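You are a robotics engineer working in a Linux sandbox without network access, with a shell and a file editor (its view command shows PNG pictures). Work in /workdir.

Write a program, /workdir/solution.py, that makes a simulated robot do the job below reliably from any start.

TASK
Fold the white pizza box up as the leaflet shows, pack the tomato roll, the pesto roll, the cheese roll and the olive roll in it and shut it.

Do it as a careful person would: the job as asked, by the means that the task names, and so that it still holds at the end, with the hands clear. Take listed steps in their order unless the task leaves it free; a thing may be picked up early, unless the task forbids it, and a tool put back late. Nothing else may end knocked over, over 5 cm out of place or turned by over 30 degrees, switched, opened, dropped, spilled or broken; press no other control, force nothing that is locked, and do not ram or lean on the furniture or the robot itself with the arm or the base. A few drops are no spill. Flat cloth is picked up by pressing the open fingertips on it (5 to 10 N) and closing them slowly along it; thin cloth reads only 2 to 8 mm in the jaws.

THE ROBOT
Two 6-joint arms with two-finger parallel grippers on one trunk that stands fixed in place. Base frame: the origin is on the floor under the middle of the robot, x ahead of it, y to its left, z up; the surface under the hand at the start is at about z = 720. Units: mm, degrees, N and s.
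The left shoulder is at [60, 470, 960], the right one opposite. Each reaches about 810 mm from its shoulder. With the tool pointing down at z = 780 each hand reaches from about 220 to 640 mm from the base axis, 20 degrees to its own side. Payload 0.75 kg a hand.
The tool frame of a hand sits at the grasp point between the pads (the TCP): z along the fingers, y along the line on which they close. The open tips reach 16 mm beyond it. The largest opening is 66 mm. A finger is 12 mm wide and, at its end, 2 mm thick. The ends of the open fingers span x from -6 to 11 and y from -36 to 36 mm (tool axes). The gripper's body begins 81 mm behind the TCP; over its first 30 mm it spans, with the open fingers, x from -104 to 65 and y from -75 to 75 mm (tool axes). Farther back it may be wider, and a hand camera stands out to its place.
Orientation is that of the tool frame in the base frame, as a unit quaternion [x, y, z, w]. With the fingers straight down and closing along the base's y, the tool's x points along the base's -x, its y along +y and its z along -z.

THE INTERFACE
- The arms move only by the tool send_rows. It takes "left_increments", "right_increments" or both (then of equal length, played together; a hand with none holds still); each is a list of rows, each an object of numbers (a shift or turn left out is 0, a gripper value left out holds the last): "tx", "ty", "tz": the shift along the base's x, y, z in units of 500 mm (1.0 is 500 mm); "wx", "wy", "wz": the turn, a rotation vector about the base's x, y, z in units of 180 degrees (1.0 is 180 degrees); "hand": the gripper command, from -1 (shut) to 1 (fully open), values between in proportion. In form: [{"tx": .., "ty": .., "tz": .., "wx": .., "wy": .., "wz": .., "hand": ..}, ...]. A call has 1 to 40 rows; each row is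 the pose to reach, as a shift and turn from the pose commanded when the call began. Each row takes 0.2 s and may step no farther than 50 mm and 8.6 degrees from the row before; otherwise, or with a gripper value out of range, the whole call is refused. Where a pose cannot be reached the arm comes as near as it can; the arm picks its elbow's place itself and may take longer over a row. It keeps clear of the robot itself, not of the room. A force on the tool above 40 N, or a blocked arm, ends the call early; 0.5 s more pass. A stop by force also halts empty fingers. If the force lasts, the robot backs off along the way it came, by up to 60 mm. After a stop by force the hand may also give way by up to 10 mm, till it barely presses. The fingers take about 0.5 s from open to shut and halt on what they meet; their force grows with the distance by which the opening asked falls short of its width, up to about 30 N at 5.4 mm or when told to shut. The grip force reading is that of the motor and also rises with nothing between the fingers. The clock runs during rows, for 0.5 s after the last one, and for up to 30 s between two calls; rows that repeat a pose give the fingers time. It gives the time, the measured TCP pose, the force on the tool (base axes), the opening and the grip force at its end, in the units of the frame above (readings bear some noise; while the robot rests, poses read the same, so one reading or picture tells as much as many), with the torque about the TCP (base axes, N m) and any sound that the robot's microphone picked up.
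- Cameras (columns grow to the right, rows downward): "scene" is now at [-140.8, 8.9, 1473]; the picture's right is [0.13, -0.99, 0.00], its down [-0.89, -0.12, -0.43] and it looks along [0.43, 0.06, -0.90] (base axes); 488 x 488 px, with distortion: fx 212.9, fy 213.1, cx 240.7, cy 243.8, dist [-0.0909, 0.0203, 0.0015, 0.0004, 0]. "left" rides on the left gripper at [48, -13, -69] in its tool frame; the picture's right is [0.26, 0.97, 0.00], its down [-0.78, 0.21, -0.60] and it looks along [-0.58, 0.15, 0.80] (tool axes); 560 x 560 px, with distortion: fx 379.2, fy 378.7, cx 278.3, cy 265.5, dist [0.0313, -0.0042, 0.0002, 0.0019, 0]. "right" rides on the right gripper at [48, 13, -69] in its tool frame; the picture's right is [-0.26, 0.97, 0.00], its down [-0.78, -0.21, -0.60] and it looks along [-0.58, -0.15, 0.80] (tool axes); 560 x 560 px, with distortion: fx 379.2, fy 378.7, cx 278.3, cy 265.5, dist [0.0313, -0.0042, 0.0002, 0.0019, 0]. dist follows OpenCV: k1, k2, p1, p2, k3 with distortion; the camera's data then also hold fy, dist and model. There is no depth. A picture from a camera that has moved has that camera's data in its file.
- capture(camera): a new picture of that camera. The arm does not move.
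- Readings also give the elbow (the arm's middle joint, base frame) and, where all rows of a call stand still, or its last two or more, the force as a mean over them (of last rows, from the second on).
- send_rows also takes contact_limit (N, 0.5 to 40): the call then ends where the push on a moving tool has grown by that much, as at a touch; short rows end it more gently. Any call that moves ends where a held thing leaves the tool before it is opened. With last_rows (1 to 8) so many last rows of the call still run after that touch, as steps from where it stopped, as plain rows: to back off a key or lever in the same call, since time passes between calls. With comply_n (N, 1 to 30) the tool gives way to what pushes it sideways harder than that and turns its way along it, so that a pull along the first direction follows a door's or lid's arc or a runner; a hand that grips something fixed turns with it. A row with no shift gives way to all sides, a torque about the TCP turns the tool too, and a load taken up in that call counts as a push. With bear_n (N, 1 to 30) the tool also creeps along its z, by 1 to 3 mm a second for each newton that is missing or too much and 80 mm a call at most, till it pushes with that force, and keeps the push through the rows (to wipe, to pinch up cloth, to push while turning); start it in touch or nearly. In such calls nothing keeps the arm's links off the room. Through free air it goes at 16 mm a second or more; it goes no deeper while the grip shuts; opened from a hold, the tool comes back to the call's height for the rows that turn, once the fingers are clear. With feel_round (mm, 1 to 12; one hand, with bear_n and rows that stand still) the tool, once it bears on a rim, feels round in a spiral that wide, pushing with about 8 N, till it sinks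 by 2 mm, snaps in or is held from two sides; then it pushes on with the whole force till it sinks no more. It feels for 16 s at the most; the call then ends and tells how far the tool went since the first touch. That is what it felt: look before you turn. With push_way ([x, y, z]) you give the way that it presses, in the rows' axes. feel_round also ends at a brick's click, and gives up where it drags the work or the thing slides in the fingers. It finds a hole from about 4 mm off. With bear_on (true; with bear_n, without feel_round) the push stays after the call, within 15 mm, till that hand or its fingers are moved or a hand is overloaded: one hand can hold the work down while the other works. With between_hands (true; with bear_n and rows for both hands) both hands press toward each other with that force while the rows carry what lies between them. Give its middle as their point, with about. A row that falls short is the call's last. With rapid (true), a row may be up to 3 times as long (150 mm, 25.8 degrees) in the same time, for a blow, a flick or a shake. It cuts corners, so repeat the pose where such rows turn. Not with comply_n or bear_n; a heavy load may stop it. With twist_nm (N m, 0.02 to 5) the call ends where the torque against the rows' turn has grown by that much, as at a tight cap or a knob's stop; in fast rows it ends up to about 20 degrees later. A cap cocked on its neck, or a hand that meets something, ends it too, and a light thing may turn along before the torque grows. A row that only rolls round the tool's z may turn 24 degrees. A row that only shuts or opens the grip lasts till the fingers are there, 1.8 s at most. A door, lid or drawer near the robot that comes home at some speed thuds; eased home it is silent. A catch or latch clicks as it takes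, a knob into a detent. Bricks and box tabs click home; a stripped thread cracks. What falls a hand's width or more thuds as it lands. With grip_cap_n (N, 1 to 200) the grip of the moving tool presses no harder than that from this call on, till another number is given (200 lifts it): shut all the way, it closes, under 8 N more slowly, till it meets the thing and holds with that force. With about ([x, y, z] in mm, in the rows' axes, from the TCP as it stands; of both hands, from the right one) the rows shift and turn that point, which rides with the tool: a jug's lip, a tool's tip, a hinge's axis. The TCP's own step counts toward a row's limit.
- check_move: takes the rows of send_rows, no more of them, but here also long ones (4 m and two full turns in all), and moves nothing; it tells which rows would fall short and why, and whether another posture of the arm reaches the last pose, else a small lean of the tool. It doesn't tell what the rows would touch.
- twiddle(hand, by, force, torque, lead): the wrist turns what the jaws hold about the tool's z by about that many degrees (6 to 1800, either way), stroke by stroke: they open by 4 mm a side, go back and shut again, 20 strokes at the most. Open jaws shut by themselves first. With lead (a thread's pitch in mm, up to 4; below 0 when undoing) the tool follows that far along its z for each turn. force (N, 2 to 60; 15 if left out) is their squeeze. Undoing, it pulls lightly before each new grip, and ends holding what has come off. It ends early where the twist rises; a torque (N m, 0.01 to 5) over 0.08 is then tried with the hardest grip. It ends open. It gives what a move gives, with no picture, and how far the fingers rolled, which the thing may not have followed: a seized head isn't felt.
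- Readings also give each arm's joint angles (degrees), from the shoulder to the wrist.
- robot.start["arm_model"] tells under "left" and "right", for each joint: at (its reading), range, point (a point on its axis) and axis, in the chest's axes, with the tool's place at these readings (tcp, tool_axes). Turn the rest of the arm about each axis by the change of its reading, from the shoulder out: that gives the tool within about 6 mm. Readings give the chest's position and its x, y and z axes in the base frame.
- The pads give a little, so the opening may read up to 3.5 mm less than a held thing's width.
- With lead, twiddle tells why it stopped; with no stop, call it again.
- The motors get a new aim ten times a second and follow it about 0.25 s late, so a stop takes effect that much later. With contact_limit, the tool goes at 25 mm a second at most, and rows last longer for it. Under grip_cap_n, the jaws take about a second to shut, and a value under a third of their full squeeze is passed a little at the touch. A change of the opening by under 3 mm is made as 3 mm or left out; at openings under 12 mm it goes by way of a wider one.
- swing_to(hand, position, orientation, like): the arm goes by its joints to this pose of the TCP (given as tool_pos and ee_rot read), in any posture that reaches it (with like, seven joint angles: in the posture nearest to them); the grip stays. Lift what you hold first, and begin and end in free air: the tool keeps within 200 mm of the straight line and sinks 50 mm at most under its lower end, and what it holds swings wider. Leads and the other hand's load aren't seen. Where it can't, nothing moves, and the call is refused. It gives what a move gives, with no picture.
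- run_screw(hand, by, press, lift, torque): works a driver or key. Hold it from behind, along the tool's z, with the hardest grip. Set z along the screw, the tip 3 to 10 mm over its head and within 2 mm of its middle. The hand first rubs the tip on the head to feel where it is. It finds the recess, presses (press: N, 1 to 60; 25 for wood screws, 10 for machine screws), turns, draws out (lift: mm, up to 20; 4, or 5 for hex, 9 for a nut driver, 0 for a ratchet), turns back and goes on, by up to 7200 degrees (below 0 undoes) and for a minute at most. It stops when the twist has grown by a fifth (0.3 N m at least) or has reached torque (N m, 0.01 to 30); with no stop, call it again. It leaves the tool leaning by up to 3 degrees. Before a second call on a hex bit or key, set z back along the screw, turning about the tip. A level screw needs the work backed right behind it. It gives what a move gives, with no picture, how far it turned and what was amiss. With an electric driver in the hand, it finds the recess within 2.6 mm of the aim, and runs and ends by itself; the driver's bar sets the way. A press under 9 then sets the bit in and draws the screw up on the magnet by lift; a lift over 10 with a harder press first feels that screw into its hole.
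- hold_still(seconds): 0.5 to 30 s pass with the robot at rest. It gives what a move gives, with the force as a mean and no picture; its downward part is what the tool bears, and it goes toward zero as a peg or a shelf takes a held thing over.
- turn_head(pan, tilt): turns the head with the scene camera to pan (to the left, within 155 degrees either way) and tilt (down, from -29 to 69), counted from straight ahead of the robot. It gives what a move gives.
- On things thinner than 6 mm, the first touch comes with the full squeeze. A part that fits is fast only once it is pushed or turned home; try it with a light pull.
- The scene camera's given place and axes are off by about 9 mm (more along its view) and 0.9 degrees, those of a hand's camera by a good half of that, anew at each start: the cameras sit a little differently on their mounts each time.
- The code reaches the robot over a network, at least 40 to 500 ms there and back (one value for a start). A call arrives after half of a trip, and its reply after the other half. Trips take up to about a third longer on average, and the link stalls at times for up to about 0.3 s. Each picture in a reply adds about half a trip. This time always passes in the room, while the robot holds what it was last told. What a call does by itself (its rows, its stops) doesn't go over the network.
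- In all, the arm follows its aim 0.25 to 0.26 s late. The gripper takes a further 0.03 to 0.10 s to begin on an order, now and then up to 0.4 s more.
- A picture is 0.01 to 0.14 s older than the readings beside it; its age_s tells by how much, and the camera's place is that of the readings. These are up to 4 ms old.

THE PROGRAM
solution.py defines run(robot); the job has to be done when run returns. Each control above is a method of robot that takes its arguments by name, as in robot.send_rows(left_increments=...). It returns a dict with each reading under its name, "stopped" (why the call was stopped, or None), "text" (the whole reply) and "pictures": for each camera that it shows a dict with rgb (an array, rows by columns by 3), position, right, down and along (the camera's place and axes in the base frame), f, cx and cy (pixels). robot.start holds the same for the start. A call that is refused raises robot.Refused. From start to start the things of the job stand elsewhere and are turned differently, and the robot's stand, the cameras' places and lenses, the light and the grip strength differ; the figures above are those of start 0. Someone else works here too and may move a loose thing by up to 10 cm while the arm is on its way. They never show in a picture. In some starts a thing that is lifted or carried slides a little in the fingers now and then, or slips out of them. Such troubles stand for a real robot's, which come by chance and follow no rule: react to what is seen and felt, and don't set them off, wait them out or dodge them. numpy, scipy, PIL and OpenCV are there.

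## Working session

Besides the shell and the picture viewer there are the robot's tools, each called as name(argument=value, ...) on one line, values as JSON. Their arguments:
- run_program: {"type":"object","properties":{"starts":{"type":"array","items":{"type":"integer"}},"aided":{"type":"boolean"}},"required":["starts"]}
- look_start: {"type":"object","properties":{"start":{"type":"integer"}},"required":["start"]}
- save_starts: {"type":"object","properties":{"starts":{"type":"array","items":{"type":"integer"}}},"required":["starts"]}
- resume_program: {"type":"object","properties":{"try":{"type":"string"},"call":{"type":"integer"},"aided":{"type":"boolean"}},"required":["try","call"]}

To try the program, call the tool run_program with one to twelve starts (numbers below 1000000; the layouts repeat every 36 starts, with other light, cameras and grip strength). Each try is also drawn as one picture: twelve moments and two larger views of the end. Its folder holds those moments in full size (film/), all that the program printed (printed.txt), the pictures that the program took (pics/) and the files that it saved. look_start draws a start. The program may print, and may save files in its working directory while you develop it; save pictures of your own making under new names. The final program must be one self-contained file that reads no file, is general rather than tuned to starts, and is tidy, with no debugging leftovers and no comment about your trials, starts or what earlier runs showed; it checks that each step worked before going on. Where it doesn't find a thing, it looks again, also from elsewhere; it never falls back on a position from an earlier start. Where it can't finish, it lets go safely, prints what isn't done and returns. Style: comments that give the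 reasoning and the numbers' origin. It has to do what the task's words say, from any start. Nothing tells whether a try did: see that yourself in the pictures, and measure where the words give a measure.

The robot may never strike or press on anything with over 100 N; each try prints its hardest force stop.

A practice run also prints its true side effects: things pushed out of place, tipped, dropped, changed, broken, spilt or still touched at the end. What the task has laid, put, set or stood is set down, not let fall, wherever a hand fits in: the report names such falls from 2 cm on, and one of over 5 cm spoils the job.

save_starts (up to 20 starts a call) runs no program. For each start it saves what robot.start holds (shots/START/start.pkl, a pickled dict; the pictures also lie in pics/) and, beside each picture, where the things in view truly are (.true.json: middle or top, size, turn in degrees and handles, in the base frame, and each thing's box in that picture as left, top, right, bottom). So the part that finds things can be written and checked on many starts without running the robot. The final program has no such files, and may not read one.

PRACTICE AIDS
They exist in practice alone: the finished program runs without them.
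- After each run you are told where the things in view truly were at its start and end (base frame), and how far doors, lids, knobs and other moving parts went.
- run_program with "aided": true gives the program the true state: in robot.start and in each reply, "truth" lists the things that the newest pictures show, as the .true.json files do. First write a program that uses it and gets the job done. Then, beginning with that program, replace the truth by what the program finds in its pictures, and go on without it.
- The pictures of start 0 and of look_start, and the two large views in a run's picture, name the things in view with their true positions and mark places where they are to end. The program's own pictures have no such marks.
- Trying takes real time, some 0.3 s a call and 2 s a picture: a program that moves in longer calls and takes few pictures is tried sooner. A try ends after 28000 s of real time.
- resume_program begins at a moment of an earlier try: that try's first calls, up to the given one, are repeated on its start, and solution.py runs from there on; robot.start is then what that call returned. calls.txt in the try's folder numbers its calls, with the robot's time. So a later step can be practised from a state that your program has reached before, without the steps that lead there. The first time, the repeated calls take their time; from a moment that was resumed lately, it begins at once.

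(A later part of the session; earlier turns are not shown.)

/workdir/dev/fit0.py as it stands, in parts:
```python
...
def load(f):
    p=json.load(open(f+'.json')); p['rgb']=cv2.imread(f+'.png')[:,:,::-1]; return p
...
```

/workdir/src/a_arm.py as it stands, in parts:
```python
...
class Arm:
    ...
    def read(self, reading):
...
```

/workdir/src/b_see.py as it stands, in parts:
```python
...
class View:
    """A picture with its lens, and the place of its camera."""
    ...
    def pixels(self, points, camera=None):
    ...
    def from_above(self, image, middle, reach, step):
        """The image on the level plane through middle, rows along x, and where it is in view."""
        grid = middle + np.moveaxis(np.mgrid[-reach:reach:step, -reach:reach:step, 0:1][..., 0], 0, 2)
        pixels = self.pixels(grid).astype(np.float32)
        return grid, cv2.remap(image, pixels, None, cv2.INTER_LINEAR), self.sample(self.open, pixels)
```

```bash
cd /workdir && cat dev/mot.py dev/vis.py dev/kin.py dev/dry.py dev/mk.sh dev/lib.py dev/mont.py
```

```text
import re
SAG=np.array([0,.187,.131,.93,.69,0]); FR0=np.array([.2,.56,.42,.12,.2,.15]); FR1=np.array([0,.08,.026,0,0,0])
GIVE=np.array([.3,.22,.25,1.5,1.5,1.5])
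STIFF=np.array([.25,.187,.131,.93,.69,1.])
TIP=np.array([4.3,0,16.])
def unit(v): v=np.asarray(v,float); return v/np.linalg.norm(v)
def turn(w): return Rot.from_rotvec(np.asarray(w,float),degrees=True).as_matrix()
def rotvec(R): return Rot.from_matrix(R).as_rotvec(degrees=True)
class Arm:
    def __init__(s,h,r):
        s.h=h; s.off=np.zeros(6); s.read(r); s.lead=np.zeros(6); s.trim=np.zeros(6)
        s.cmd=fk(h,s.q-SAG*grav(h,s.q)); s.aim=s.q.copy(); s.open=66.; s.goal=s.pose(); s.push=np.zeros(3); s.fresh()
    def fresh(s): s.drag=np.ones(6); s.doubt=np.diag(np.r_[[6]*3,[.8]*3,[.25]*6]**2)
    def read(s,r):
        h=s.h; q=q6(r,h); p=np.array(r[h+'_tool_pos']); P,R=fk(h,q)
        J=jac(h,q)[:3,:3]*1000*np.pi/180
        q[:3]+=np.linalg.solve(J.T@J+np.eye(3),J.T@(p-P))
        s.q=q; s.gap=r[h+'_opening']; s.force=np.array(r.get(h+'_mean force',r[h+'_contact_force']))
    def pose(s): return fk(s.h,s.q+s.off)
    def command(s,p,R,push):
        q=ik(s.h,p,R,s.aim+s.off)
        if q is None: raise RuntimeError(f'out of reach {s.h} {p}')
        q=q-s.off; G=grav(s.h,q)
        s.lead=np.clip(s.lead+(q-s.aim)/.06,-1,1); s.aim=q
        if push[2]<-5: s.lead[1]=1
        return fk(s.h,q-SAG*G+s.lead*s.drag*(FR0+FR1*abs(G))+GIVE*(jac(s.h,q)[:3].T@push))
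    def learn(s,before):
        G=grav(s.h,s.q); J=jac(s.h,s.q); J[:3]*=np.radians(1000); J[3:]=s.cmd[1].T@J[3:]; rub=s.lead*(FR0+FR1*abs(G)); qc=ik(s.h,*s.cmd,s.q)
        if qc is None or abs(s.q[4])<12: return
        use=(abs(s.lead)>.99)&((s.q-before)*s.lead>.7); H=np.c_[np.linalg.inv(J),-np.diag(rub)][use]; miss=(s.q-qc-SAG*G+rub*s.drag)[use]
        S=H@s.doubt@H.T+np.diag(np.array([.2,.2,.2,.5,.35,.5])[use]**2)
        if not use.any() or miss@np.linalg.solve(S,miss)>40: return
        K=s.doubt@H.T@np.linalg.inv(S); x=K@miss; s.doubt=s.doubt-K@H@s.doubt+np.diag(np.r_[[.15]*3,[.02]*3,[.005]*6]**2)
        s.cmd=(s.cmd[0]+x[:3],s.cmd[1]@turn(x[3:6])); s.drag=s.drag+x[6:]
    def halt(s):
        s.cmd=fk(s.h,s.q-SAG*grav(s.h,s.q)); s.aim=s.q.copy(); s.goal=s.pose(); s.lead*=0
        s.doubt[:6]=0; s.doubt[:,:6]=0; s.doubt[:6,:6]=np.diag(np.r_[[6]*3,[.8]*3]**2)
def line(a,b,mm,deg):
    w=rotvec(b[1]@a[1].T); d=b[0]-a[0]; n=int(np.ceil(max(np.linalg.norm(d)/mm,np.linalg.norm(w)/deg,1e-6)))
    return [(a[0]+d*i/n,turn(w*i/n)@a[1]) for i in range(1,n+1)]
class Rig:
    def __init__(s,robot):
        s.robot=robot; s.arms={h:Arm(h,robot.start) for h in SH}; s.pair()
    def pair(s): l,r=s.arms['left'],s.arms['right']; l.other=r; r.other=l
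    def send(s,paths,**kw):
        """Returns the last reply and how many points of the paths were reached."""
        C={a:[a.command(p,R,f)+(o,) for p,R,o,f in path] for a,path in paths.items()}
        rows={a:[] for a in C}; prev={a:a.cmd for a in C}; point=[]
        for i in range(len(next(iter(C.values())))):
            k=int(max(max(np.linalg.norm(C[a][i][0]-prev[a][0])/48,np.linalg.norm(rotvec(C[a][i][1]@prev[a][1].T))/8.3) for a in C))+1; point+=[i]*k
            for a in C:
                p,R,o=C[a][i]; w=rotvec(R@prev[a][1].T)
                rows[a]+=[(prev[a][0]+(p-prev[a][0])*j/k,turn(w*j/k)@prev[a][1],o) for j in range(1,k+1)]; prev[a]=(p,R)
        i=0
        while i<len(point):
            m=min(40,len(point)-i)
            while any(np.linalg.norm(rotvec(r[1]@a.cmd[1].T))>170 for a in C for r in rows[a][i:i+m]): m-=1
            args={a.h+'_increments':[dict(zip(('tx','ty','tz','wx','wy','wz','hand'),map(float,[*((p-a.cmd[0])/500),*(rotvec(R@a.cmd[1].T)/180),np.clip(o/33-1,-1,1)]))) for p,R,o in rows[a][i:i+m]] for a in C}
            r=s.robot.send_rows(**args,**kw)
            for a in C: a.cmd=rows[a][i+m-1][:2]
            for a in s.arms.values(): a.read(r)
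            if r['stopped'] or 'approached as far' in r['text']:
                print('STOPPED',(r['stopped'] or [l for l in r['text'].split('\n') if 'approached' in l][0])[:75])
                for a in (s.arms.values() if r['stopped'] else C): a.halt()
                row=re.search(r'row (\d+)',r['stopped'] or '')
                return r,point[i+min(m,int(row[1]) if row else m)-1]
            i+=m
        return r,None
    def play(s,paths,free=False,**kw):
        """paths: {arm: [(p,R,opening,push)]}"""
        n=max(map(len,paths.values())); paths={a:p+p[-1:]*(n-len(p)) for a,p in paths.items()}; before={a:a.q.copy() for a in paths}
        holding={a:a.goal+(a.open,a.push) for a in s.arms.values() if a not in paths and a.push.any()}
        for _ in range(12):
            for a,path in paths.items(): a.goal=path[-1][:2]; a.open,a.push=path[-1][2:]
            r,i=s.send(paths,**kw)
            if i is None: break
            free=False
            if 'held thing left' not in (r['stopped'] or ''):
                for a in paths: a.push=np.zeros(3)
                if holding: s.play({a:[w,w] for a,w in holding.items()})
                break
            paths={a:p[i:] for a,p in paths.items()}; n=len(next(iter(paths.values()))); paths.update({a:[w]*n for a,w in holding.items()})
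        if free:
            for a in paths: a.learn(before[a])
        return r
    def path(s,a,poses,opening=None,push=(0,0,0),mm=30,deg=7):
        o=a.open if opening is None else opening; out=[]; last=a.goal
        for P in poses: out+=[(p,R,o,np.array(push,float)) for p,R in line(last,P,mm,deg)]; last=P
        return out
    def go(s,a,*poses,opening=None,push=(0,0,0),mm=30,deg=7,rest=0,**kw):
        path=s.path(a,poses,opening,push,mm,deg); return s.play({a:path+path[-1:]*rest},**kw)
    def route(s,a,pose,opening=None):
        q0=a.aim+a.off; q1=ik(a.h,*pose)
        if q1 is None: raise RuntimeError(f'out of reach {a.h} {pose[0]}')
        T=[fk(a.h,q0+(q1-q0)*t) for t in np.linspace(0,1,21)]
        cost=np.r_[0,np.cumsum([max(np.linalg.norm(b[0]-c[0])/38,np.linalg.norm(rotvec(b[1]@c[1].T))/7.5,1e-6) for b,c in zip(T[:-1],T[1:])])]
        t=np.interp(np.linspace(0,cost[-1],int(cost[-1])+2)[1:],cost,np.linspace(0,1,21))
        return [fk(a.h,q0+(q1-q0)*k)+(a.open if opening is None else opening,np.zeros(3)) for k in t]
    def travel(s,a,pose,opening=None,rest=0):
        path=s.route(a,pose,opening); return s.play({a:path+path[-1:]*rest},free=True)
def at(point,R,local=TIP): return np.asarray(point,float)-R@local,R
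import cv2
from scipy.optimize import least_squares
from scipy.ndimage import map_coordinates
TABLE=720.; CARD=3.
HALF=[(0,-201.5),(37.5,-201.5),(37.5,-204.8),(72.5,-204.8),(72.5,-201.5),(95.5,-201.5),(95.5,-145),(100,-145),(100,-94),(102.2,-91),(102.2,-150.7),(140,-150.7),(148.2,-129),(148.2,-91),(150.2,-91),(150.2,91),(148.2,91),(148.2,129),(139.5,149),(102,149),(102,91),(99,94),(99,145),(94.3,145),(94.3,149.5),(105,152.5),(120,166.5),(137,194),(137,298),(94.3,315),(94.3,323),(88,323),(79,364.5),(0,364.5)]
SLOT=[(37,-85.4),(73,-85.4),(73,-89.9),(37,-89.9),(37,-85.4)]
def project(pic,P,cam):
    X=(np.asarray(P,float)-cam[0])@cam[1]
    z=np.where(X[...,2]>5,X[...,2],np.nan); x,y=X[...,0]/z,X[...,1]/z
    k1,k2,p1,p2,_=pic['dist']; r=x*x+y*y; r=np.where(r<2.6,r,np.nan); d=1+k1*r+k2*r*r
    return np.stack([pic['f']*(x*d+2*p1*x*y+p2*(r+2*x*x))+pic['cx'],pic['fy']*(y*d+p1*(r+2*y*y)+2*p2*x*y)+pic['cy']],-1)
def given_camera(pic):
    u,_,v=np.linalg.svd(np.array([pic['right'],pic['down'],pic['along']]).T)
    return np.array(pic['position'],float),u@v
def hand_camera(pic,h,q,off,mount):
    c,M=given_camera(pic); p0,R0=fk(h,q); p1,R1=fk(h,q+off)
    return p1+R1@(R0.T@(c-p0)+mount[:3]),R1@turn(mount[3:])@R0.T@M
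def place(pose,P): return np.asarray(P,float)@rz(pose[2]).T+[pose[0],pose[1],TABLE]
def outline_points(step=5):
    P=[];N=[]
    for poly in (HALF,SLOT):
        for a,b in zip(np.array(poly[:-1],float),np.array(poly[1:],float)):
            L=np.linalg.norm(b-a)
            if L<8: continue
            for t in np.linspace(3/L,1-3/L,max(2,int(L/step))):
                for s in (1,-1): P.append([s*(a+(b-a)*t)[0],(a+(b-a)*t)[1],CARD]); N.append([s*(b[1]-a[1])/L,(a[0]-b[0])/L,0])
    return np.array(P),np.array(N)
def robot_mask(pic):
    rgb=cv2.GaussianBlur(pic['rgb'],(0,0),1); top=np.percentile(rgb[...,2],90)
    dark=(rgb.max(2)<.42*top).astype(np.uint8)
    return cv2.dilate(cv2.morphologyEx(dark,cv2.MORPH_OPEN,np.ones((13,13))),np.ones((11,11)))
def top_view(pic,cam,img,x0,y0,nx,ny,step,z):
    x,y=np.meshgrid(x0+step*np.arange(nx),y0+step*np.arange(ny),indexing='ij')
    m=np.nan_to_num(project(pic,np.stack([x,y,0*x+z],-1),cam),nan=-9).astype(np.float32)
    ok=(m>=0).all(2)&(m<img.shape[0]-1).all(2)
    return cv2.remap(img,m[...,0],m[...,1],cv2.INTER_LINEAR),ok
def match_blank(pic,cam,near,span,yaws,step=4.):
    """Best (x,y,yaw) of the flat outline by edge strength in a top view."""
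    half=400; n=int(2*(half+span)/step)+1; x0,y0=near[0]-half-span,near[1]-half-span
    rgb=pic['rgb'].astype(np.float32); white=np.clip(rgb[...,2]/np.percentile(rgb[...,2],97),0,1)
    img,ok=top_view(pic,cam,np.dstack([white,robot_mask(pic).astype(np.float32)]),x0,y0,n,n,step,TABLE+CARD)
    ok=cv2.erode((ok&(img[...,1]<.5)).astype(np.uint8),np.ones((3,3)))
    g=[cv2.GaussianBlur(np.clip(np.gradient(img[...,0],axis=k),-.12,.12)*ok,(0,0),1.3) for k in (0,1)]
    P,N=outline_points(step); m=int(2*half/step)+1; best=(-1,None)
    for yaw in yaws:
        i=np.round((P@rz(yaw).T+half)[:,:2]/step).astype(int); Nw=N@rz(yaw).T; score=0
        for k in (0,1):
            t=np.zeros((m,m),np.float32); np.add.at(t,(i[:,0],i[:,1]),-Nw[:,k]); score=score+cv2.matchTemplate(g[k].astype(np.float32),t,cv2.TM_CCORR)
        a,b=np.unravel_index(score.argmax(),score.shape)
        if score[a,b]>best[0]: best=(score[a,b],np.array([x0+half+a*step,y0+half+b*step,yaw]))
    return best[1],best[0]
def seek_edges(pic,cam,P,N,reach):
    if 'blue' not in pic: pic['blue']=cv2.GaussianBlur(pic['rgb'][...,2].astype(np.float32),(0,0),.8); pic['mask']=robot_mask(pic)
    a=project(pic,P,cam); n=project(pic,P+N*.5,cam)-a; t=project(pic,P+np.cross(N,[0,0,.5]),cam)-a
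    t/=np.linalg.norm(t,axis=1)[:,None]; n-=t*(n*t).sum(1)[:,None]; n/=np.linalg.norm(n,axis=1)[:,None]
    idx=np.where(np.isfinite(a+n).all(1)&(a>3).all(1)&(a<pic['blue'].shape[0]-4).all(1))[0]; s=np.arange(-reach-1,reach+1.1,.5)
    S=a[idx,None]+n[idx,None]*s[:,None]; S=[S[...,1],S[...,0]]
    v=map_coordinates(pic['blue'],S,order=1,mode='nearest'); hid=map_coordinates(pic['mask'],S,order=0,cval=1)
    g=(v[:,:-2]-v[:,2:])*(hid[:,1:-1]==0); k=(g*np.exp(-.5*(s[1:-1]/reach)**2))[:,1:-1].argmax(1)+1; r=np.arange(len(k))
    off=s[1:-1][k]+.5*np.clip(.5*(g[r,k-1]-g[r,k+1])/np.minimum(g[r,k-1]-2*g[r,k]+g[r,k+1],-1e-3),-1,1)
    good=g[r,k]>12; idx=idx[good]
    return idx,a[idx]+n[idx]*off[good,None],n[idx]
def fit_view(pic,cam,pose):
    """The camera pose at which the flat outline fits; returns the matched edge points."""
    P,N=outline_points(); Pw,Nw=place(pose,P),N@rz(pose[2]).T
    for reach in (24,14,8,5,3):
        idx,T,n=seek_edges(pic,cam,Pw,Nw,reach)
        if len(idx)<40: return None
        moved=lambda x:(cam[0]+x[:3],turn(x[3:]/5)@cam[1])
        o=least_squares(lambda x:np.r_[np.nan_to_num(((project(pic,Pw[idx],moved(x))-T)*n).sum(1)),x*.005*reach],np.zeros(6),loss='cauchy',f_scale=max(reach/6,.5),max_nfev=15)
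        cam=moved(o.x)
    good=abs(o.fun[:-6])<1.5
    return (P[idx][good],T[good],n[good]) if good.sum()>60 else None
PRIOR=np.array([1,1,1,3,3,3,3,3,3,.5,.5,.5])
def solve_arms(views,errors,pose):
    hands=sorted({v[0] for v in views})
    def res(x):
        out=[x[3:]/np.tile(PRIOR,len(hands)),(x[:3]-pose)/[50,50,10]]
        for h,q,pic,(P,T,n) in views:
            e=x[3+12*hands.index(h):][:12]
            out.append(.5*np.nan_to_num(((project(pic,place(x[:3],P),hand_camera(pic,h,q,e[:6],e[6:]))-T)*n).sum(1)))
        return np.concatenate(out)
    x=np.concatenate([pose]+[errors[h] for h in hands])
    x=least_squares(res,x,max_nfev=12).x
    return {**errors,**{h:x[3+12*i:][:12] for i,h in enumerate(hands)}},x[:3],2*np.median(abs(res(x)))
CAM_AT={'left':np.array([48,-13,-69.]),'right':np.array([48,13,-69.])}
CAM_ALONG={'left':np.array([-.58,.15,.8]),'right':np.array([-.58,-.15,.8])}
def view_pose(h,target,R,dist): return np.asarray(target)-R@(CAM_AT[h]+unit(CAM_ALONG[h])*dist),R
def calibrate(rig,pose):
    errors={h:np.zeros(12) for h in SH}; views=[]
    for h,a in rig.arms.items():
        head=np.degrees(np.arctan2(pose[1]-SH[h][1],pose[0]-SH[h][0]))
        for k,(dyaw,pitch,roll,v,dist) in enumerate([(0,15,0,0,330),(55,10,10,-60,270),(90,25,0,60,260),(0,-12,0,0,330),(-20,35,0,-100,230),(-55,10,-10,-60,270),(-90,25,0,-60,260)]):
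            R=rz(head+dyaw)@ry(pitch)@rx(roll)@DOWN; p,R=view_pose(h,place(pose,[0,v,0]),R,dist)
            q=None
            for _ in range(60):
                q=ik(h,p,R)
                if q is not None and q[2]>35: break
                p=p-10*unit(np.r_[p[:2]-SH[h][:2],0])
            rig.travel(a,(p,R),opening=66,rest=1)
            pic=rig.robot.capture(camera=h)['pictures'][h]; e=errors[h]
            cam=hand_camera(pic,h,a.q,e[:6],e[6:])
            seen,score=match_blank(pic,cam,pose,60,pose[2]+np.arange(-10,11,2))
            m=fit_view(pic,cam,seen)
            if m is not None:
                views.append((h,a.q.copy(),pic,m)); errors,pose,fit=solve_arms(views,errors,pose)
                print(h,k,len(m[0]),round(fit,2),seen,pose,errors[h].round(2).tolist())
        a.off=errors[h][:6]; a.mount=errors[h][6:]; a.goal=fk(h,a.aim+a.off)
        rig.travel(a,(SH[h]+rz(SG[h]*10)@[330,0,-30],rz(SG[h]*10)@DOWN))
    for h,a in rig.arms.items(): a.off=errors[h][:6]; a.mount=errors[h][6:]; a.goal=fk(h,a.aim+a.off)
    return pose
import numpy as np
from scipy.spatial.transform import Rotation as Rot
DOWN=np.array([[-1,0,0],[0,1,0],[0,0,-1.]])
def rx(a): a=np.radians(a);c,s=np.cos(a),np.sin(a);return np.array([[1,0,0],[0,c,-s],[0,s,c]])
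def ry(a): a=np.radians(a);c,s=np.cos(a),np.sin(a);return np.array([[c,0,s],[0,1,0],[-s,0,c]])
def rz(a): a=np.radians(a);c,s=np.cos(a),np.sin(a);return np.array([[c,-s,0],[s,c,0],[0,0,1]])
UP,OFF,FORE,HAND=305.94,11.31,300.,200.
SH={'left':np.array([60,470,960.]),'right':np.array([60,-470,960.])}
SG={'left':-1,'right':1}
def q6(r,h):
    q=r[h+'_joint angles']; return np.array([q[0],q[1],q[3],q[4],q[5],q[6]])
def frames(h,q):
    s=SG[h]
    R1=rz(s*q[0]); R2=R1@ry(q[1]); e=SH[h]+R1@ry(q[1]+OFF)@[0,0,UP]
    R3=R2@ry(q[2]); w=e+R3@[0,0,FORE]
    R4=R3@rz(s*q[3]); R5=R4@ry(q[4]); R6=R5@rz(s*q[5])
    p=w+R6@[0,0,HAND]
    axes=np.array([[0,0,s],R1[:,1],R1[:,1],s*R3[:,2],R4[:,1],s*R5[:,2]])
    pts=np.array([SH[h],SH[h],e,w,w,w])
    return p,R6,axes,pts
def fk(h,q): return frames(h,q)[:2]
def ik(h,p,R,near=None):
    s=SG[h]; w=np.asarray(p)-R[:,2]*HAND-SH[h]
    a=np.degrees(np.arctan2(w[1],w[0])); r=np.hypot(w[0],w[1]); d=np.hypot(r,w[2])
    c=(d*d-UP*UP-FORE*FORE)/(2*UP*FORE)
    if abs(c)>1: return None
    b=np.arccos(c); t=np.degrees(np.arctan2(r,w[2])-np.arctan2(FORE*np.sin(b),UP+FORE*c))
    q2=t-OFF; q3=np.degrees(b)+OFF
    M=(rz(a)@ry(q2+q3)).T@R
    sols=[]
    for f in (1,-1):
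        q5=f*np.degrees(np.arccos(np.clip(M[2,2],-1,1)))
        q4=np.degrees(np.arctan2(f*M[1,2],f*M[0,2])); q7=np.degrees(np.arctan2(f*M[2,1],-f*M[2,0]))
        sols.append(np.array([s*a,q2,q3,s*q4,q5,s*q7]))
    if near is None: return sols[0]
    for x in sols:
        x[[3,5]]=near[[3,5]]+(x[[3,5]]-near[[3,5]]+180)%360-180
    return min(sols,key=lambda x:np.abs(x-near).sum())
def grav(h,q):
    p,R,ax,pts=frames(h,q);e,w=pts[2],pts[3]
    ms=[(.95,SH[h]+.68*(e-SH[h]),2),(.4,e+.35*(w-e),3),(.35,e+.8*(w-e),4),(.1,w+R[:,2]*45,5),(.65,w+R[:,2]*115-R[:,0]*8,6)]
    return np.array([sum(np.dot(np.cross((c-pts[j])/1000,[0,0,-9.81*m]),ax[j]) for m,c,k in ms if k>j) for j in range(6)])
def jac(h,q):
    p,R,ax,pts=frames(h,q)
    return np.vstack([np.cross(ax,(p-pts)/1000).T,ax.T])
BALLS=np.array([(0,55,-96,25),(0,-55,-96,25),(0,20,-96,30),(0,-20,-96,30),(-80,0,-100,28),(-45,0,-115,28),(45,0,-80,25),(4,30,0,10),(4,-30,0,10),(4,38,-35,20),(4,-38,-35,20),(4,42,-65,25),(4,-42,-65,25),(0,0,-140,40),(0,0,-200,38)],float)
def balls(h,q):
    p,R,_,pts=frames(h,q); fore=pts[3]+np.outer([.2,.4,.6,.8,1],pts[2]-pts[3])
    return np.vstack([p+BALLS[:,:3]@R.T,fore]),np.r_[BALLS[:,3],[35]*5]
def clearance(ql,qr):
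    (a,ra),(b,rb)=balls('left',ql),balls('right',qr)
    return (np.linalg.norm(a[:,None]-b,axis=2)-ra[:,None]-rb).min()
import sys,pickle,os,runpy,json,glob
sys.path.insert(0,'/workdir/dev')
from kin import *
LO=np.array([-175,-104,2,-175,-105,-175]);HI=np.array([175,70,178,175,126,175])
SAG=np.array([0,.187,.131,.93,.69,0])
class Mock:
    class Refused(Exception): pass
    def __init__(s,start):
        s.start=start; s.r=dict(start); s.q={h:q6(start,h) for h in SH}; s.cmd={h:fk(h,s.q[h]-SAG*grav(h,s.q[h])) for h in SH}; s.t=0; s.n=0
    def reply(s):
        s.n+=1; return dict(s.r,pictures={},stopped=None,text='',clock=s.t)
    def send_rows(s,**kw):
        for h in SH:
            rows=kw.get(h+'_increments')
            if not rows: continue
            assert len(rows)<=40; p0,R0=s.cmd[h]; warn=set()
            for r in rows:
                p=p0+500*np.array([r['tx'],r['ty'],r['tz']]); R=Rot.from_rotvec(180*np.array([r['wx'],r['wy'],r['wz']]),degrees=True).as_matrix()@R0
                assert np.linalg.norm(p-s.cmd[h][0])<=50 and Rot.from_matrix(R@s.cmd[h][1].T).magnitude()<np.radians(8.6)
                q=ik(h,p,R,s.q[h]); s.cmd[h]=(p,R)
                if q is None: warn.add('reach'); continue
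                for j in np.where((q<LO+2)|(q>HI-2))[0]: warn.add(f'limit{j}')
                if abs(q-s.q[h]).max()>25: warn.add('jump')
                if q[2]<25: warn.add('straight')
                s.q[h]=q
            if warn: print('   DRY WARN call',s.n+1,h,warn,s.q[h].round())
            q=s.q[h]+SAG*grav(h,s.q[h]); p,R=fk(h,q); n=len(rows)
            s.r.update({h+'_tool_pos':list(p),h+'_ee_rot':list(Rot.from_matrix(R).as_quat()),h+'_joint angles':list(np.insert(q,2,0)),h+'_opening':33*(rows[-1]['hand']+1)})
        s.t+=.2*n+.7; return s.reply()
    def capture(s,camera): return dict(s.reply(),pictures={camera:s.start['pictures'].get(camera) or next(iter(s.start['pictures'].values()))})
    def __getattr__(s,k): return lambda **kw:s.reply()
if __name__=='__main__':
    if len(sys.argv)>2:
        L=pickle.load(open(glob.glob(f'/workdir/runs/{sys.argv[1]}*')[0]+'/log.pkl','rb')); st={}
        for n,k,kw,r in L:
            if n<=int(sys.argv[2]): st.update(r)
        st['pictures']=pickle.load(open('/workdir/shots/0/start.pkl','rb'))['pictures']
    else:
        st=pickle.load(open(f'/workdir/shots/{sys.argv[1]}/start.pkl','rb'))
        st['truth']=[t for f in glob.glob(f'/workdir/shots/{sys.argv[1]}/pics/*.true.json') for t in json.load(open(f))['things']]
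    os.makedirs('/tmp/dry',exist_ok=True); os.chdir('/tmp/dry'); m=Mock(st)
    runpy.run_path('/workdir/solution.py')['run'](m); print('DRY OK',m.n,'calls',round(m.t),'s')
#!/bin/bash
cd /workdir; f=$1; shift
cat dev/kin.py dev/mot.py dev/vis.py dev/fold.py dev/new.py dev/harness.py dev/pipe.py dev/$f.py > solution.py
python3 dev/dry.py "$@" > /tmp/dry.txt 2>&1; grep -q Traceback /tmp/dry.txt && tail -4 /tmp/dry.txt; grep -oE "DRY (WARN|OK).*" /tmp/dry.txt | grep -v runpy
import glob
for _f in ('kin','mot','vis','fold','new','harness'): exec(open(f'/workdir/dev/{_f}.py').read())
def rdir(n): return glob.glob(f'/workdir/runs/{n}*')[0]
def shots(n):
    out=[];st={}
    for i,k,kw,r in pickle.load(open(rdir(n)+'/log.pkl','rb')):
        st={**st,**r}
        if k=='capture': out.append((i,kw['camera'],r['pictures'][kw['camera']],st))
    return out
def grid(ims,w,name='a'):
    ims=list(ims)
    while len(ims)%w: ims.append(ims[0]*0)
    cv2.imwrite(f'/workdir/v/{name}.png',np.vstack([np.hstack(ims[i:i+w]) for i in range(0,len(ims),w)]))
import sys,glob,cv2,numpy as np,os
d=sorted(glob.glob('/workdir/runs/*'))[-1] if sys.argv[1]=='-' else glob.glob(f'/workdir/runs/{sys.argv[1]}*')[0]
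import pickle
size=int(sys.argv[2]); sel=sys.argv[3:] 
L=pickle.load(open(d+'/log.pkl','rb'));ims=[]
for n,k,kw,r in L:
    for c,p in r.get('pictures',{}).items():
        if sel and not any((s==c) or (s.isdigit() and int(s)==n) or ('-' in s and int(s.split('-')[0])<=n<=int(s.split('-')[1])) for s in sel): continue
        im=p['rgb'][:,:,::-1].copy()
        if c!='scene' and p['down'][2]>0: im=cv2.rotate(im,cv2.ROTATE_180)
        im=cv2.resize(im,(size,size),interpolation=cv2.INTER_AREA);cv2.putText(im,f'{n}{c[0]}',(3,20),0,.7,(0,255,0),2);ims.append(im)
w=max(1,min(len(ims),1700//size))
while len(ims)%w: ims.append(ims[0]*0)
cv2.imwrite('/workdir/v/a.png',np.vstack([np.hstack(ims[i:i+w]) for i in range(0,len(ims),w)]))
```

View /workdir/start0/pics/000_scene.png

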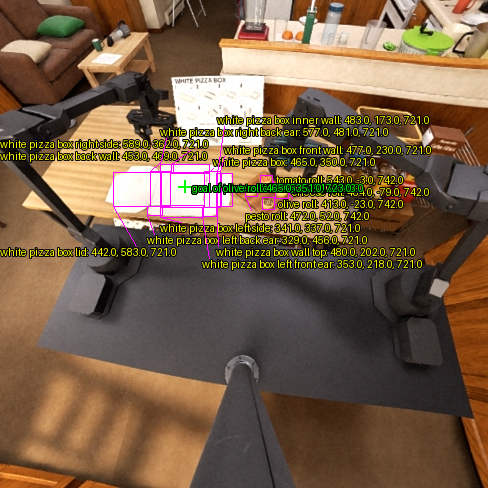

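```bash
cd /workdir && ls runs | tail -30 && ls runs/060* | head -30 && cat dev/v1.py dev/lay.py && cat shots/35/pics/000_scene.true.json | head -c 2500
```

```text
031_start35
032_start35
033_start35
034_start35
035_start35
036_start35
037_start35
038_start35
039_start35
040_start35
041_start35
042_start35
043_start35
044_start35
045_start35
046_start35
047_start35
048_start35
049_start35
050_start35
051_start35
052_start35
053_start35
054_start35
055_start35
056_start35
057_start35
058_start35
059_start35
060_start35
calls.txt
ck_342.pkl
ck_352.pkl
ck_397.pkl
ck_426.pkl
film
film.png
log.pkl
pics
printed.txt
solution.py
import pickle,glob,sys,time,json
for f in ('a_arm','b_see'): exec(open(f'/workdir/src/{f}.py').read())
np.set_printoptions(precision=1,suppress=True,linewidth=200)
worst=[]
for s in range(38):
    st=pickle.load(open(f'shots/{s}/start.pkl','rb')); T={t['name']:t for f in glob.glob(f'shots/{s}/pics/*.true.json') for t in json.load(open(f))['things']}
    t0=time.time(); v=View(st['pictures']['scene']); box=Box([430,200,0]); sc,spot=v.search(v.white,v.box_edges(box),box.spot,260,range(-60,61,4),11)
    b,_,c=v.fit(Box(spot),reaches=(3,2)); x=T['white pizza box']
    rim=np.array([[s*95,t,6,s,0,0,0,1,0] for s in (1,-1) for t in range(-90,91,12)]+[[t,s*100,6,0,s,0,1,0,0] for s in (1,-1) for t in range(-84,85,12)],float); s0=np.array([430,-150,0.])
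    sb,sp=v.search(v.reddish,(place(s0,rim[:,:3]),rim[:,3:6],rim[:,6:]),s0,260,range(-45,46,5),8); rolls=np.array([T[k]['centre'] for k in T if k.endswith('roll')])
    print(s,round(sc,2),b.spot-[*x['centre'][:2],x['yaw']],c.sum(1),round(sb,2),sp[:2]-rolls.mean(0)[:2],x['centre'][2],round(time.time()-t0,1),end='\n' if s%2 else ' | ')
exec(open('/workdir/dev/lib.py').read())
import json
def truth(s): return {t['name']:t for f in glob.glob(f'/workdir/shots/{s}/pics/*.true.json') for t in json.load(open(f))['things']}
if __name__=='__main__':
  ims=[]
  for s in range(36):
    st=pickle.load(open(f'/workdir/shots/{s}/start.pkl','rb')); pic=st['pictures']['scene']; T=truth(s)
    img,ok=top_view(pic,given_camera(pic),pic['rgb'],100,-700,140,340,5,720)
    im=np.ascontiguousarray(img[::-1,::-1,::-1])
    for x in (200,400,600): cv2.line(im,(0,139-(x-100)//5),(8,139-(x-100)//5),(0,255,0))
    for y in (-400,0,400): cv2.line(im,(339-(y+700)//5,0),(339-(y+700)//5,139),(0,255,0) if y==0 else (255,100,0))
    cv2.putText(im,str(s),(10,14),0,.5,(0,255,255),1); ims.append(im)
    b=T['white pizza box']; d=T.get('serving board'); print(s,b['centre'][:2],b['yaw'],d and d['centre'][:2],d and d['yaw'],end=' | ')
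  grid(ims,5)
{"time_s": 0.0, "things": [{"name": "white pizza box", "centre": [417.0, 109.0, 721.0], "size": [198.0, 188.0, 3.0], "yaw": 4.0, "tilt": 0, "foot_top_z": [720.0, 723.0], "box": [137, 192, 197, 248]}, {"name": "tomato roll", "centre": [300.0, -289.0, 742.0], "size": [53.0, 53.0, 20.0], "yaw": 177.0, "tilt": 0, "foot_top_z": [732.0, 752.0], "box": [269, 208, 284, 222]}, {"name": "white pizza box inside", "top": [417.0, 111.0, 723.0], "size": [171.0, 151.0], "yaw": 4.0}, {"name": "pesto roll", "centre": [390.0, -294.0, 742.0], "size": [53.0, 53.0, 20.0], "yaw": -103.0, "tilt": 0, "foot_top_z": [732.0, 752.0], "box": [263, 190, 276, 203]}, {"name": "cheese roll", "centre": [306.0, -193.0, 742.0], "size": [53.0, 53.0, 20.0], "yaw": -23.0, "tilt": 0, "foot_top_z": [732.0, 752.0], "box": [243, 214, 258, 227]}, {"name": "olive roll", "centre": [396.0, -198.0, 742.0], "size": [53.0, 53.0, 20.0], "yaw": 57.0, "tilt": 0, "foot_top_z": [732.0, 752.0], "box": [238, 195, 252, 207]}, {"name": "white pizza box left side", "centre": [293.0, 100.0, 721.0], "moves": "turns", "axis": [-0.07, 1.0, 0.0], "pivot": [319.0, 102.0, 721.0], "now": 0.0, "shut_open": [90.0, 0.0], "box": [147, 232, 200, 260]}, {"name": "white pizza box left front ear", "centre": [302.0, -19.0, 721.0], "handles": [[314.0, -41.0, 721.0]], "moves": "turns", "axis": [-1.0, -0.07, 0.0], "pivot": [299.0, 10.0, 721.0], "now": -0.0, "shut_open": [90.0, 0.0], "box": [196, 228, 215, 243]}, {"name": "white pizza box front wall", "centre": [426.0, -10.0, 721.0], "moves": "turns", "axis": [-1.0, -0.07, 0.0], "pivot": [424.0, 16.0, 721.0], "now": -0.0, "shut_open": [90.0, 0.0], "box": [183, 188, 211, 232]}, {"name": "white pizza box wall top", "centre": [428.0, -39.0, 721.0], "moves": "turns", "axis": [-1.0, -0.07, 0.0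], "pivot": [428.0, -35.0, 721.0], "now": -0.0, "shut_open": [90.0, 0.0], "box": [196, 188, 212, 227]}, {"name": "white pizza box inner wall", "centre": [430.0, -67.0, 721.0], "handles": [[431.0, -84.0, 721.0]], "moves": "turns", "axis": [-1.0, -0.07, 0.0], "pivot": [428.0, -42.0, 721.0], "now": -0.0, "shut_open": [90.0, 0.0], "box": [197, 186, 223, 226]}, {"name": "white pizza box left back ear", "centre": [284.0, 219.0, 721.0], "handles": [[293.0, 242.0, 721.0]], "moves": "turns", "axis": [1.0, 0.07, 0.0], "pivot": [286.0, 191.0, 721.0], "now": 0.0, "shut_open": [90.0, 0.0], "box": [131, 248, 150, 264]}, {"name": "white pizza box back wall", "centre": [409.0, 229.0, 721.0], "moves": "turns", "axis": 
```

```bash
cd /workdir && python3 dev/lay.py && cat runs/060*/printed.txt | cut -c1-200 | head -70
```

```text
0 [465.0, 350.0] 6.0 None None | 1 [388.0, 190.0] 5.0 [385.0, -211.0] -176.0 | 2 [366.0, 168.0] -3.0 [335.0, -227.0] -149.0 | 3 [356.0, 199.0] -27.0 [330.0, -276.0] 101.0 | 4 [400.0, 264.0] -30.0 [450.0, -78.0] 158.0 | 5 [475.0, 231.0] -15.0 [497.0, -135.0] 129.0 | 6 [422.0, 221.0] 16.0 [311.0, -137.0] 93.0 | 7 [449.0, 289.0] -18.0 [458.0, -140.0] -8.0 | 8 [421.0, 351.0] -11.0 [461.0, -86.0] -7.0 | 9 [447.0, 220.0] -1.0 [365.0, -170.0] 95.0 | 10 [367.0, 192.0] 19.0 [406.0, -142.0] 78.0 | 11 [351.0, 229.0] -4.0 [419.0, -140.0] 111.0 | 12 [446.0, 328.0] 4.0 [459.0, -30.0] -173.0 | 13 [471.0, 300.0] -10.0 [351.0, -64.0] 88.0 | 14 [457.0, 262.0] -20.0 [454.0, -134.0] -180.0 | 15 [415.0, 216.0] -30.0 [402.0, -136.0] -176.0 | 16 [413.0, 190.0] 13.0 [452.0, -218.0] 136.0 | 17 [451.0, 351.0] 2.0 [463.0, -124.0] -45.0 | 18 [471.0, 305.0] 34.0 None None | 19 [538.0, 346.0] 5.0 [497.0, -51.0] -78.0 | 20 [503.0, 340.0] 16.0 [464.0, -56.0] 148.0 | 21 [533.0, 305.0] -2.0 [475.0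, -17.0] 7.0 | 22 [455.0, 323.0] 21.0 [399.0, -76.0] 38.0 | 23 [414.0, 229.0] 32.0 [401.0, -164.0] -124.0 | 24 [424.0, 176.0] 15.0 [448.0, -173.0] -172.0 | 25 [400.0, 237.0] 20.0 [472.0, -101.0] 10.0 | 26 [510.0, 374.0] 34.0 [473.0, 1.0] -108.0 | 27 [410.0, 193.0] -12.0 [385.0, -122.0] 93.0 | 28 [397.0, 267.0] 23.0 [427.0, -135.0] 50.0 | 29 [485.0, 336.0] -21.0 [511.0, -103.0] -32.0 | 30 [443.0, 258.0] -17.0 None None | 31 [459.0, 252.0] -14.0 [435.0, -170.0] -136.0 | 32 [468.0, 300.0] -4.0 [387.0, -101.0] -58.0 | 33 [450.0, 226.0] -24.0 [487.0, -163.0] -124.0 | 34 [529.0, 293.0] 11.0 [513.0, -91.0] 135.0 | 35 [417.0, 109.0] 4.0 [348.0, -243.0] 177.0 | slid [387.   20.5   0. ]
(1, 65) 325 dwell g4 [ 2.  4. -1.] BW0? LID-6 LF-21 LW0 RW151 [394.0, 21.0]
328 done g24 [ 0. -1.  1.] BW0? LID-1 LF1 LW0? RW88 [394.0, 20.0]
slid [463.   21.5   0. ]
(-1, -65) 336 dwell g5 [-2.  2. -1.] BW34 LID-7 LF-22 LW150 RW88 [472.0, 20.0]
339 done g24 [-1. -2. -1.] BW34? LID-0 LF0 LW87 RW88? [471.0, 20.0]
slid [421.   12.5   0. ]
== st_wings box [428.0, 12.0, 722.0] y0 t0 WT87 IW94 FW90 LS89 RS89 LW87 LID-1 LBE90
checkpoint 342
(-1, 0) 347 dwell g2 [-0. -0.  1.] BW33 LID1 LF129 LW87 RW88 [428.0, 12.0]
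350 done g24 [ 0. -0.  0.] BW33? LID-1 LF76 LW87 RW88 [428.0, 12.0]
== st_flap box [428.0, 12.0, 722.0] y0 t1 WT87 IW94 FW90 LF76 LID-1 LS89 RS89 RW88 LW87
checkpoint 352
[421.   12.5   0. ]
(0, 25, 24) at g66 S0.0 [ 1. -1. -1.]  grip g47 S1.5   lifted g46 S2.5   down g46 S2.5 [0. 1. 1.]  done g62 S0.1  [469.0, 54.0, 733.0]
(-10, 15, 10) at g66 S0.0 [-3. -3. -2.]  grip g47 S2.8   lifted g47 S2.1   down g47 S2.0 [1. 2. 1.]  done g62 S0.1  [390.0, 55.0, 733.0]
(0, 10, 11) at g66 S0.1 [-2. -3. -2.]  grip g48 S1.9   lifted g46 S1.5   down g46 S2.2 [ 0.  2. -0.]  done g62 S0.0  [469.0, -15.0, 733.0]
(0, 0, 15) at g65 S0.0 [-0. -3. -2.]  grip g47 S2.6   lifted g47 S2.1   down g47 S2.0 [ 1.  1. -0.]  done g62 S0.2  [388.0, -18.0, 733.0]
== st_pack box [428.0, 12.0, 721.0] y0 t0 WT86 LS89 IW93 FW89 LBE90 LF76 RS89 BW34 RBE90 LID-1
checkpoint 397
405 under g0 [-2. -1.  0.] BW34? LID-1 LF76 LW87 RW88 [428.0, 12.0]
406 t62 g0 [1. 1. 0.] BW34? LID2 LF76 LW87 RW88 [428.0, 12.0]
407 t96 g0 [ 0.  1. -1.] BW90 LID6 LF76 LW87 RW88 [428.0, 12.0]
408 t120 g40 [2. 0. 3.] BW90 LID28 LF76 LW87 RW88 [428.0, 12.0]
409 t155 g62 [ 2. -2.  3.] BW90 LID62 LF76 LW87 RW88 [428.0, 12.0]
411 t161 g59 [ 2. -1.  3.] BW90 LID68 LF76 LW87 RW88 [428.0, 11.0]
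412 horn g59 [ 2. -1.  3.] BW90 LID68 LF107 LW87 RW88 [429.0, 11.0]
413 t167 g59 [ 2. -0.  3.] BW90 LID73 LF105 LW87 RW88 [429.0, 11.0]
414 t171 g56 [ 2. -1.  2.] BW89 LID79 LF103 LW88 RW88 [429.0, 11.0]
416 t180 g56 [ 2. -1.  3.] BW90 LID86 LF94 LW88? RW88 [429.0, 11.0]
419 press g56 [ 0. -1.  0.] BW90 LID92 LF88 LW88? RW88 [429.0, 11.0]
420 dwell g56 [ 0. -1.  0.] BW90 LID92 LF88 LW88? RW88 [429.0, 11.0]
421 left off g56 [-0. -1.  0.] BW90 LID92 LF88 LW88 RW88 [429.0, 11.0]
422 free g56 [-0. -1.  0.] BW90 LID92 LF88 LW88 RW88 [429.0, 11.0]
423 later g56 [-0. -1.  0.] BW90 LID92 LF88 LW88 RW88 [429.0, 11.0]
== st_shut box [429.0, 11.0, 721.0] y0 t0 BW90 WT86 RBE90 FW90 IW93 LF88 LID92 LS89
checkpoint 426
```

View /workdir/v/a.png

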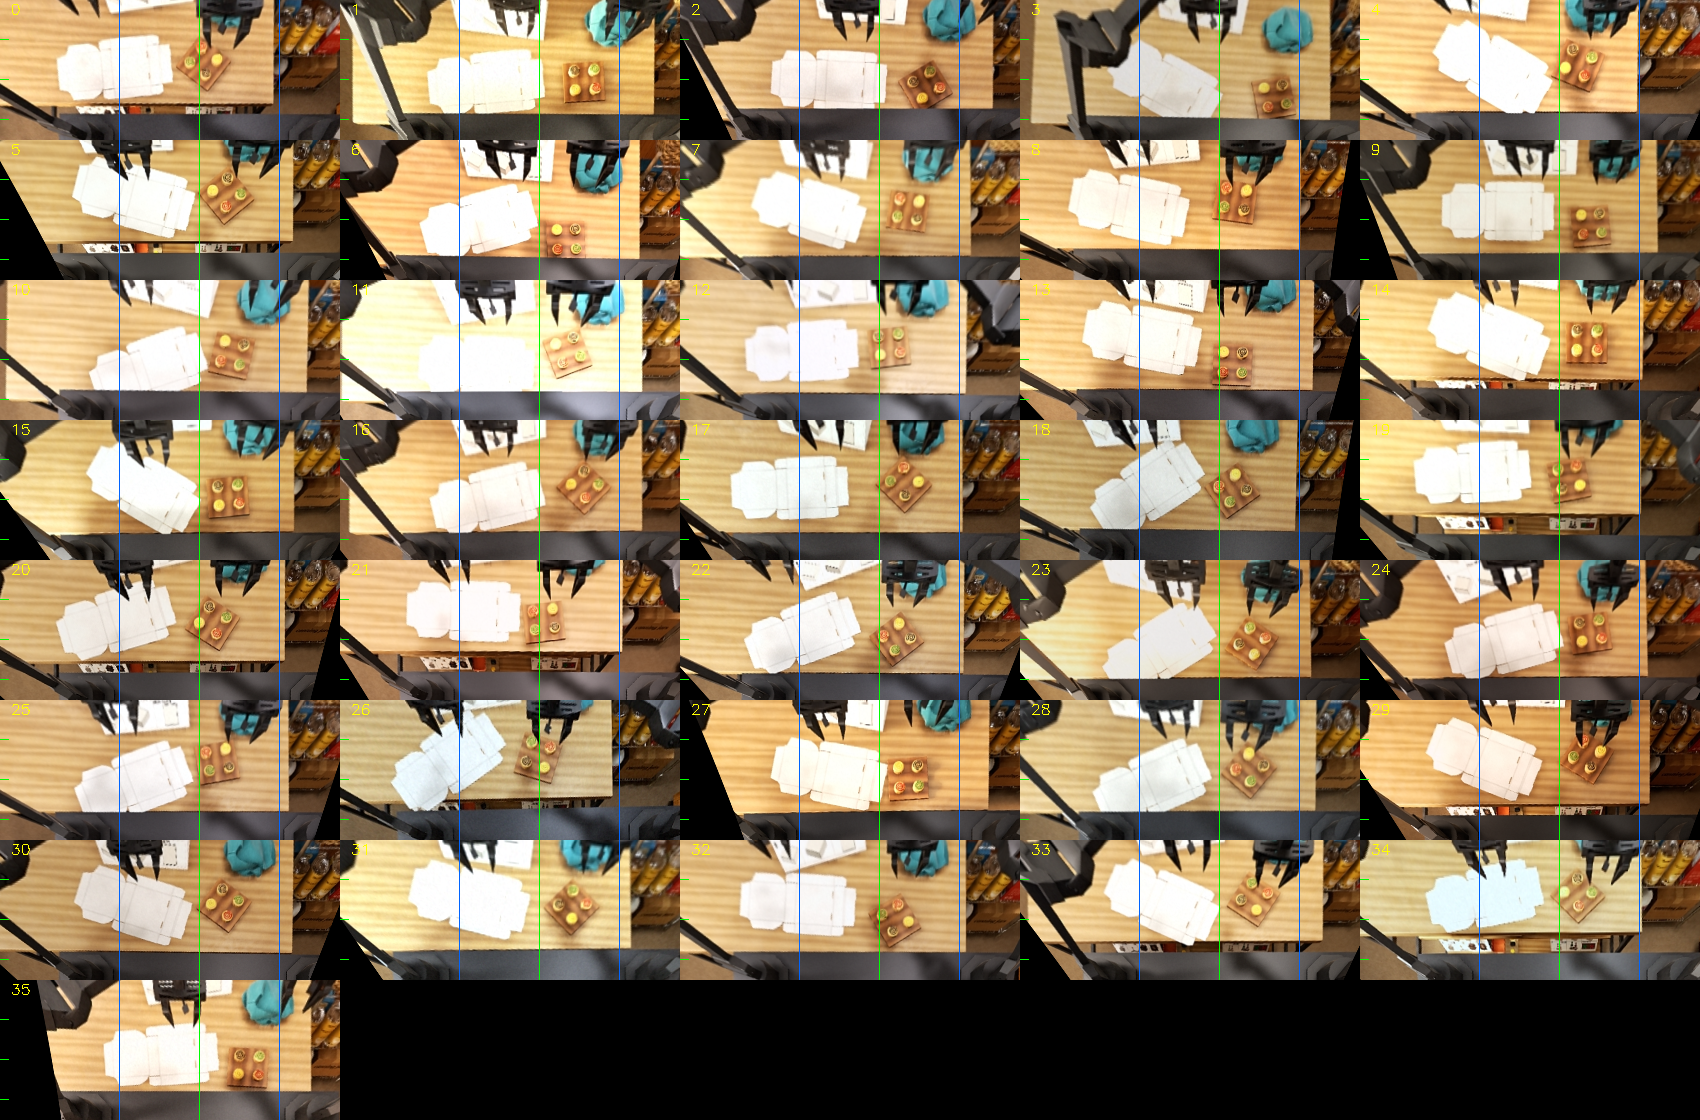

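```bash
cd /workdir && cat > dev/c1.py <<'E'
import pickle,glob,json,cv2,numpy as np
for f in ('a_arm','b_see'): exec(open(f'/workdir/src/{f}.py').read())
ims=[]
for s in range(38):
    st=pickle.load(open(f'shots/{s}/start.pkl','rb')); T={t['name']:t for f in glob.glob(f'shots/{s}/pics/*.true.json') for t in json.load(open(f))['things']}
    rolls=np.array([T[k]['centre'] for k in T if k.endswith('roll')])
    for c in ('right','left'):
        v=View(st['pictures'][c]); p=v.pixels(rolls)
        if (p>30).all() and (p<530).all():
            g,im,ok=v.from_above(v.rgb,rolls.mean(0)+[0,0,10],150,1); ims.append(im[::-1,::-1,::-1].astype(np.uint8).copy()); cv2.putText(ims[-1],str(s),(3,20),0,.7,(0,255,0),2)
print(len(ims)); ims=ims[:15]
while len(ims)%5: ims.append(ims[0]*0)
cv2.imwrite('v/a.png',np.vstack([np.hstack(ims[i:i+5]) for i in range(0,len(ims),5)]))
E
python3 dev/c1.py; ls runs/060*/pics | tail -12
```

```text
26
405_scene.json
405_scene.png
414_left.json
414_left.png
415_scene.json
415_scene.png
419_scene.json
419_scene.png
461_right.json
461_right.png
492_scene.json
492_scene.png
```

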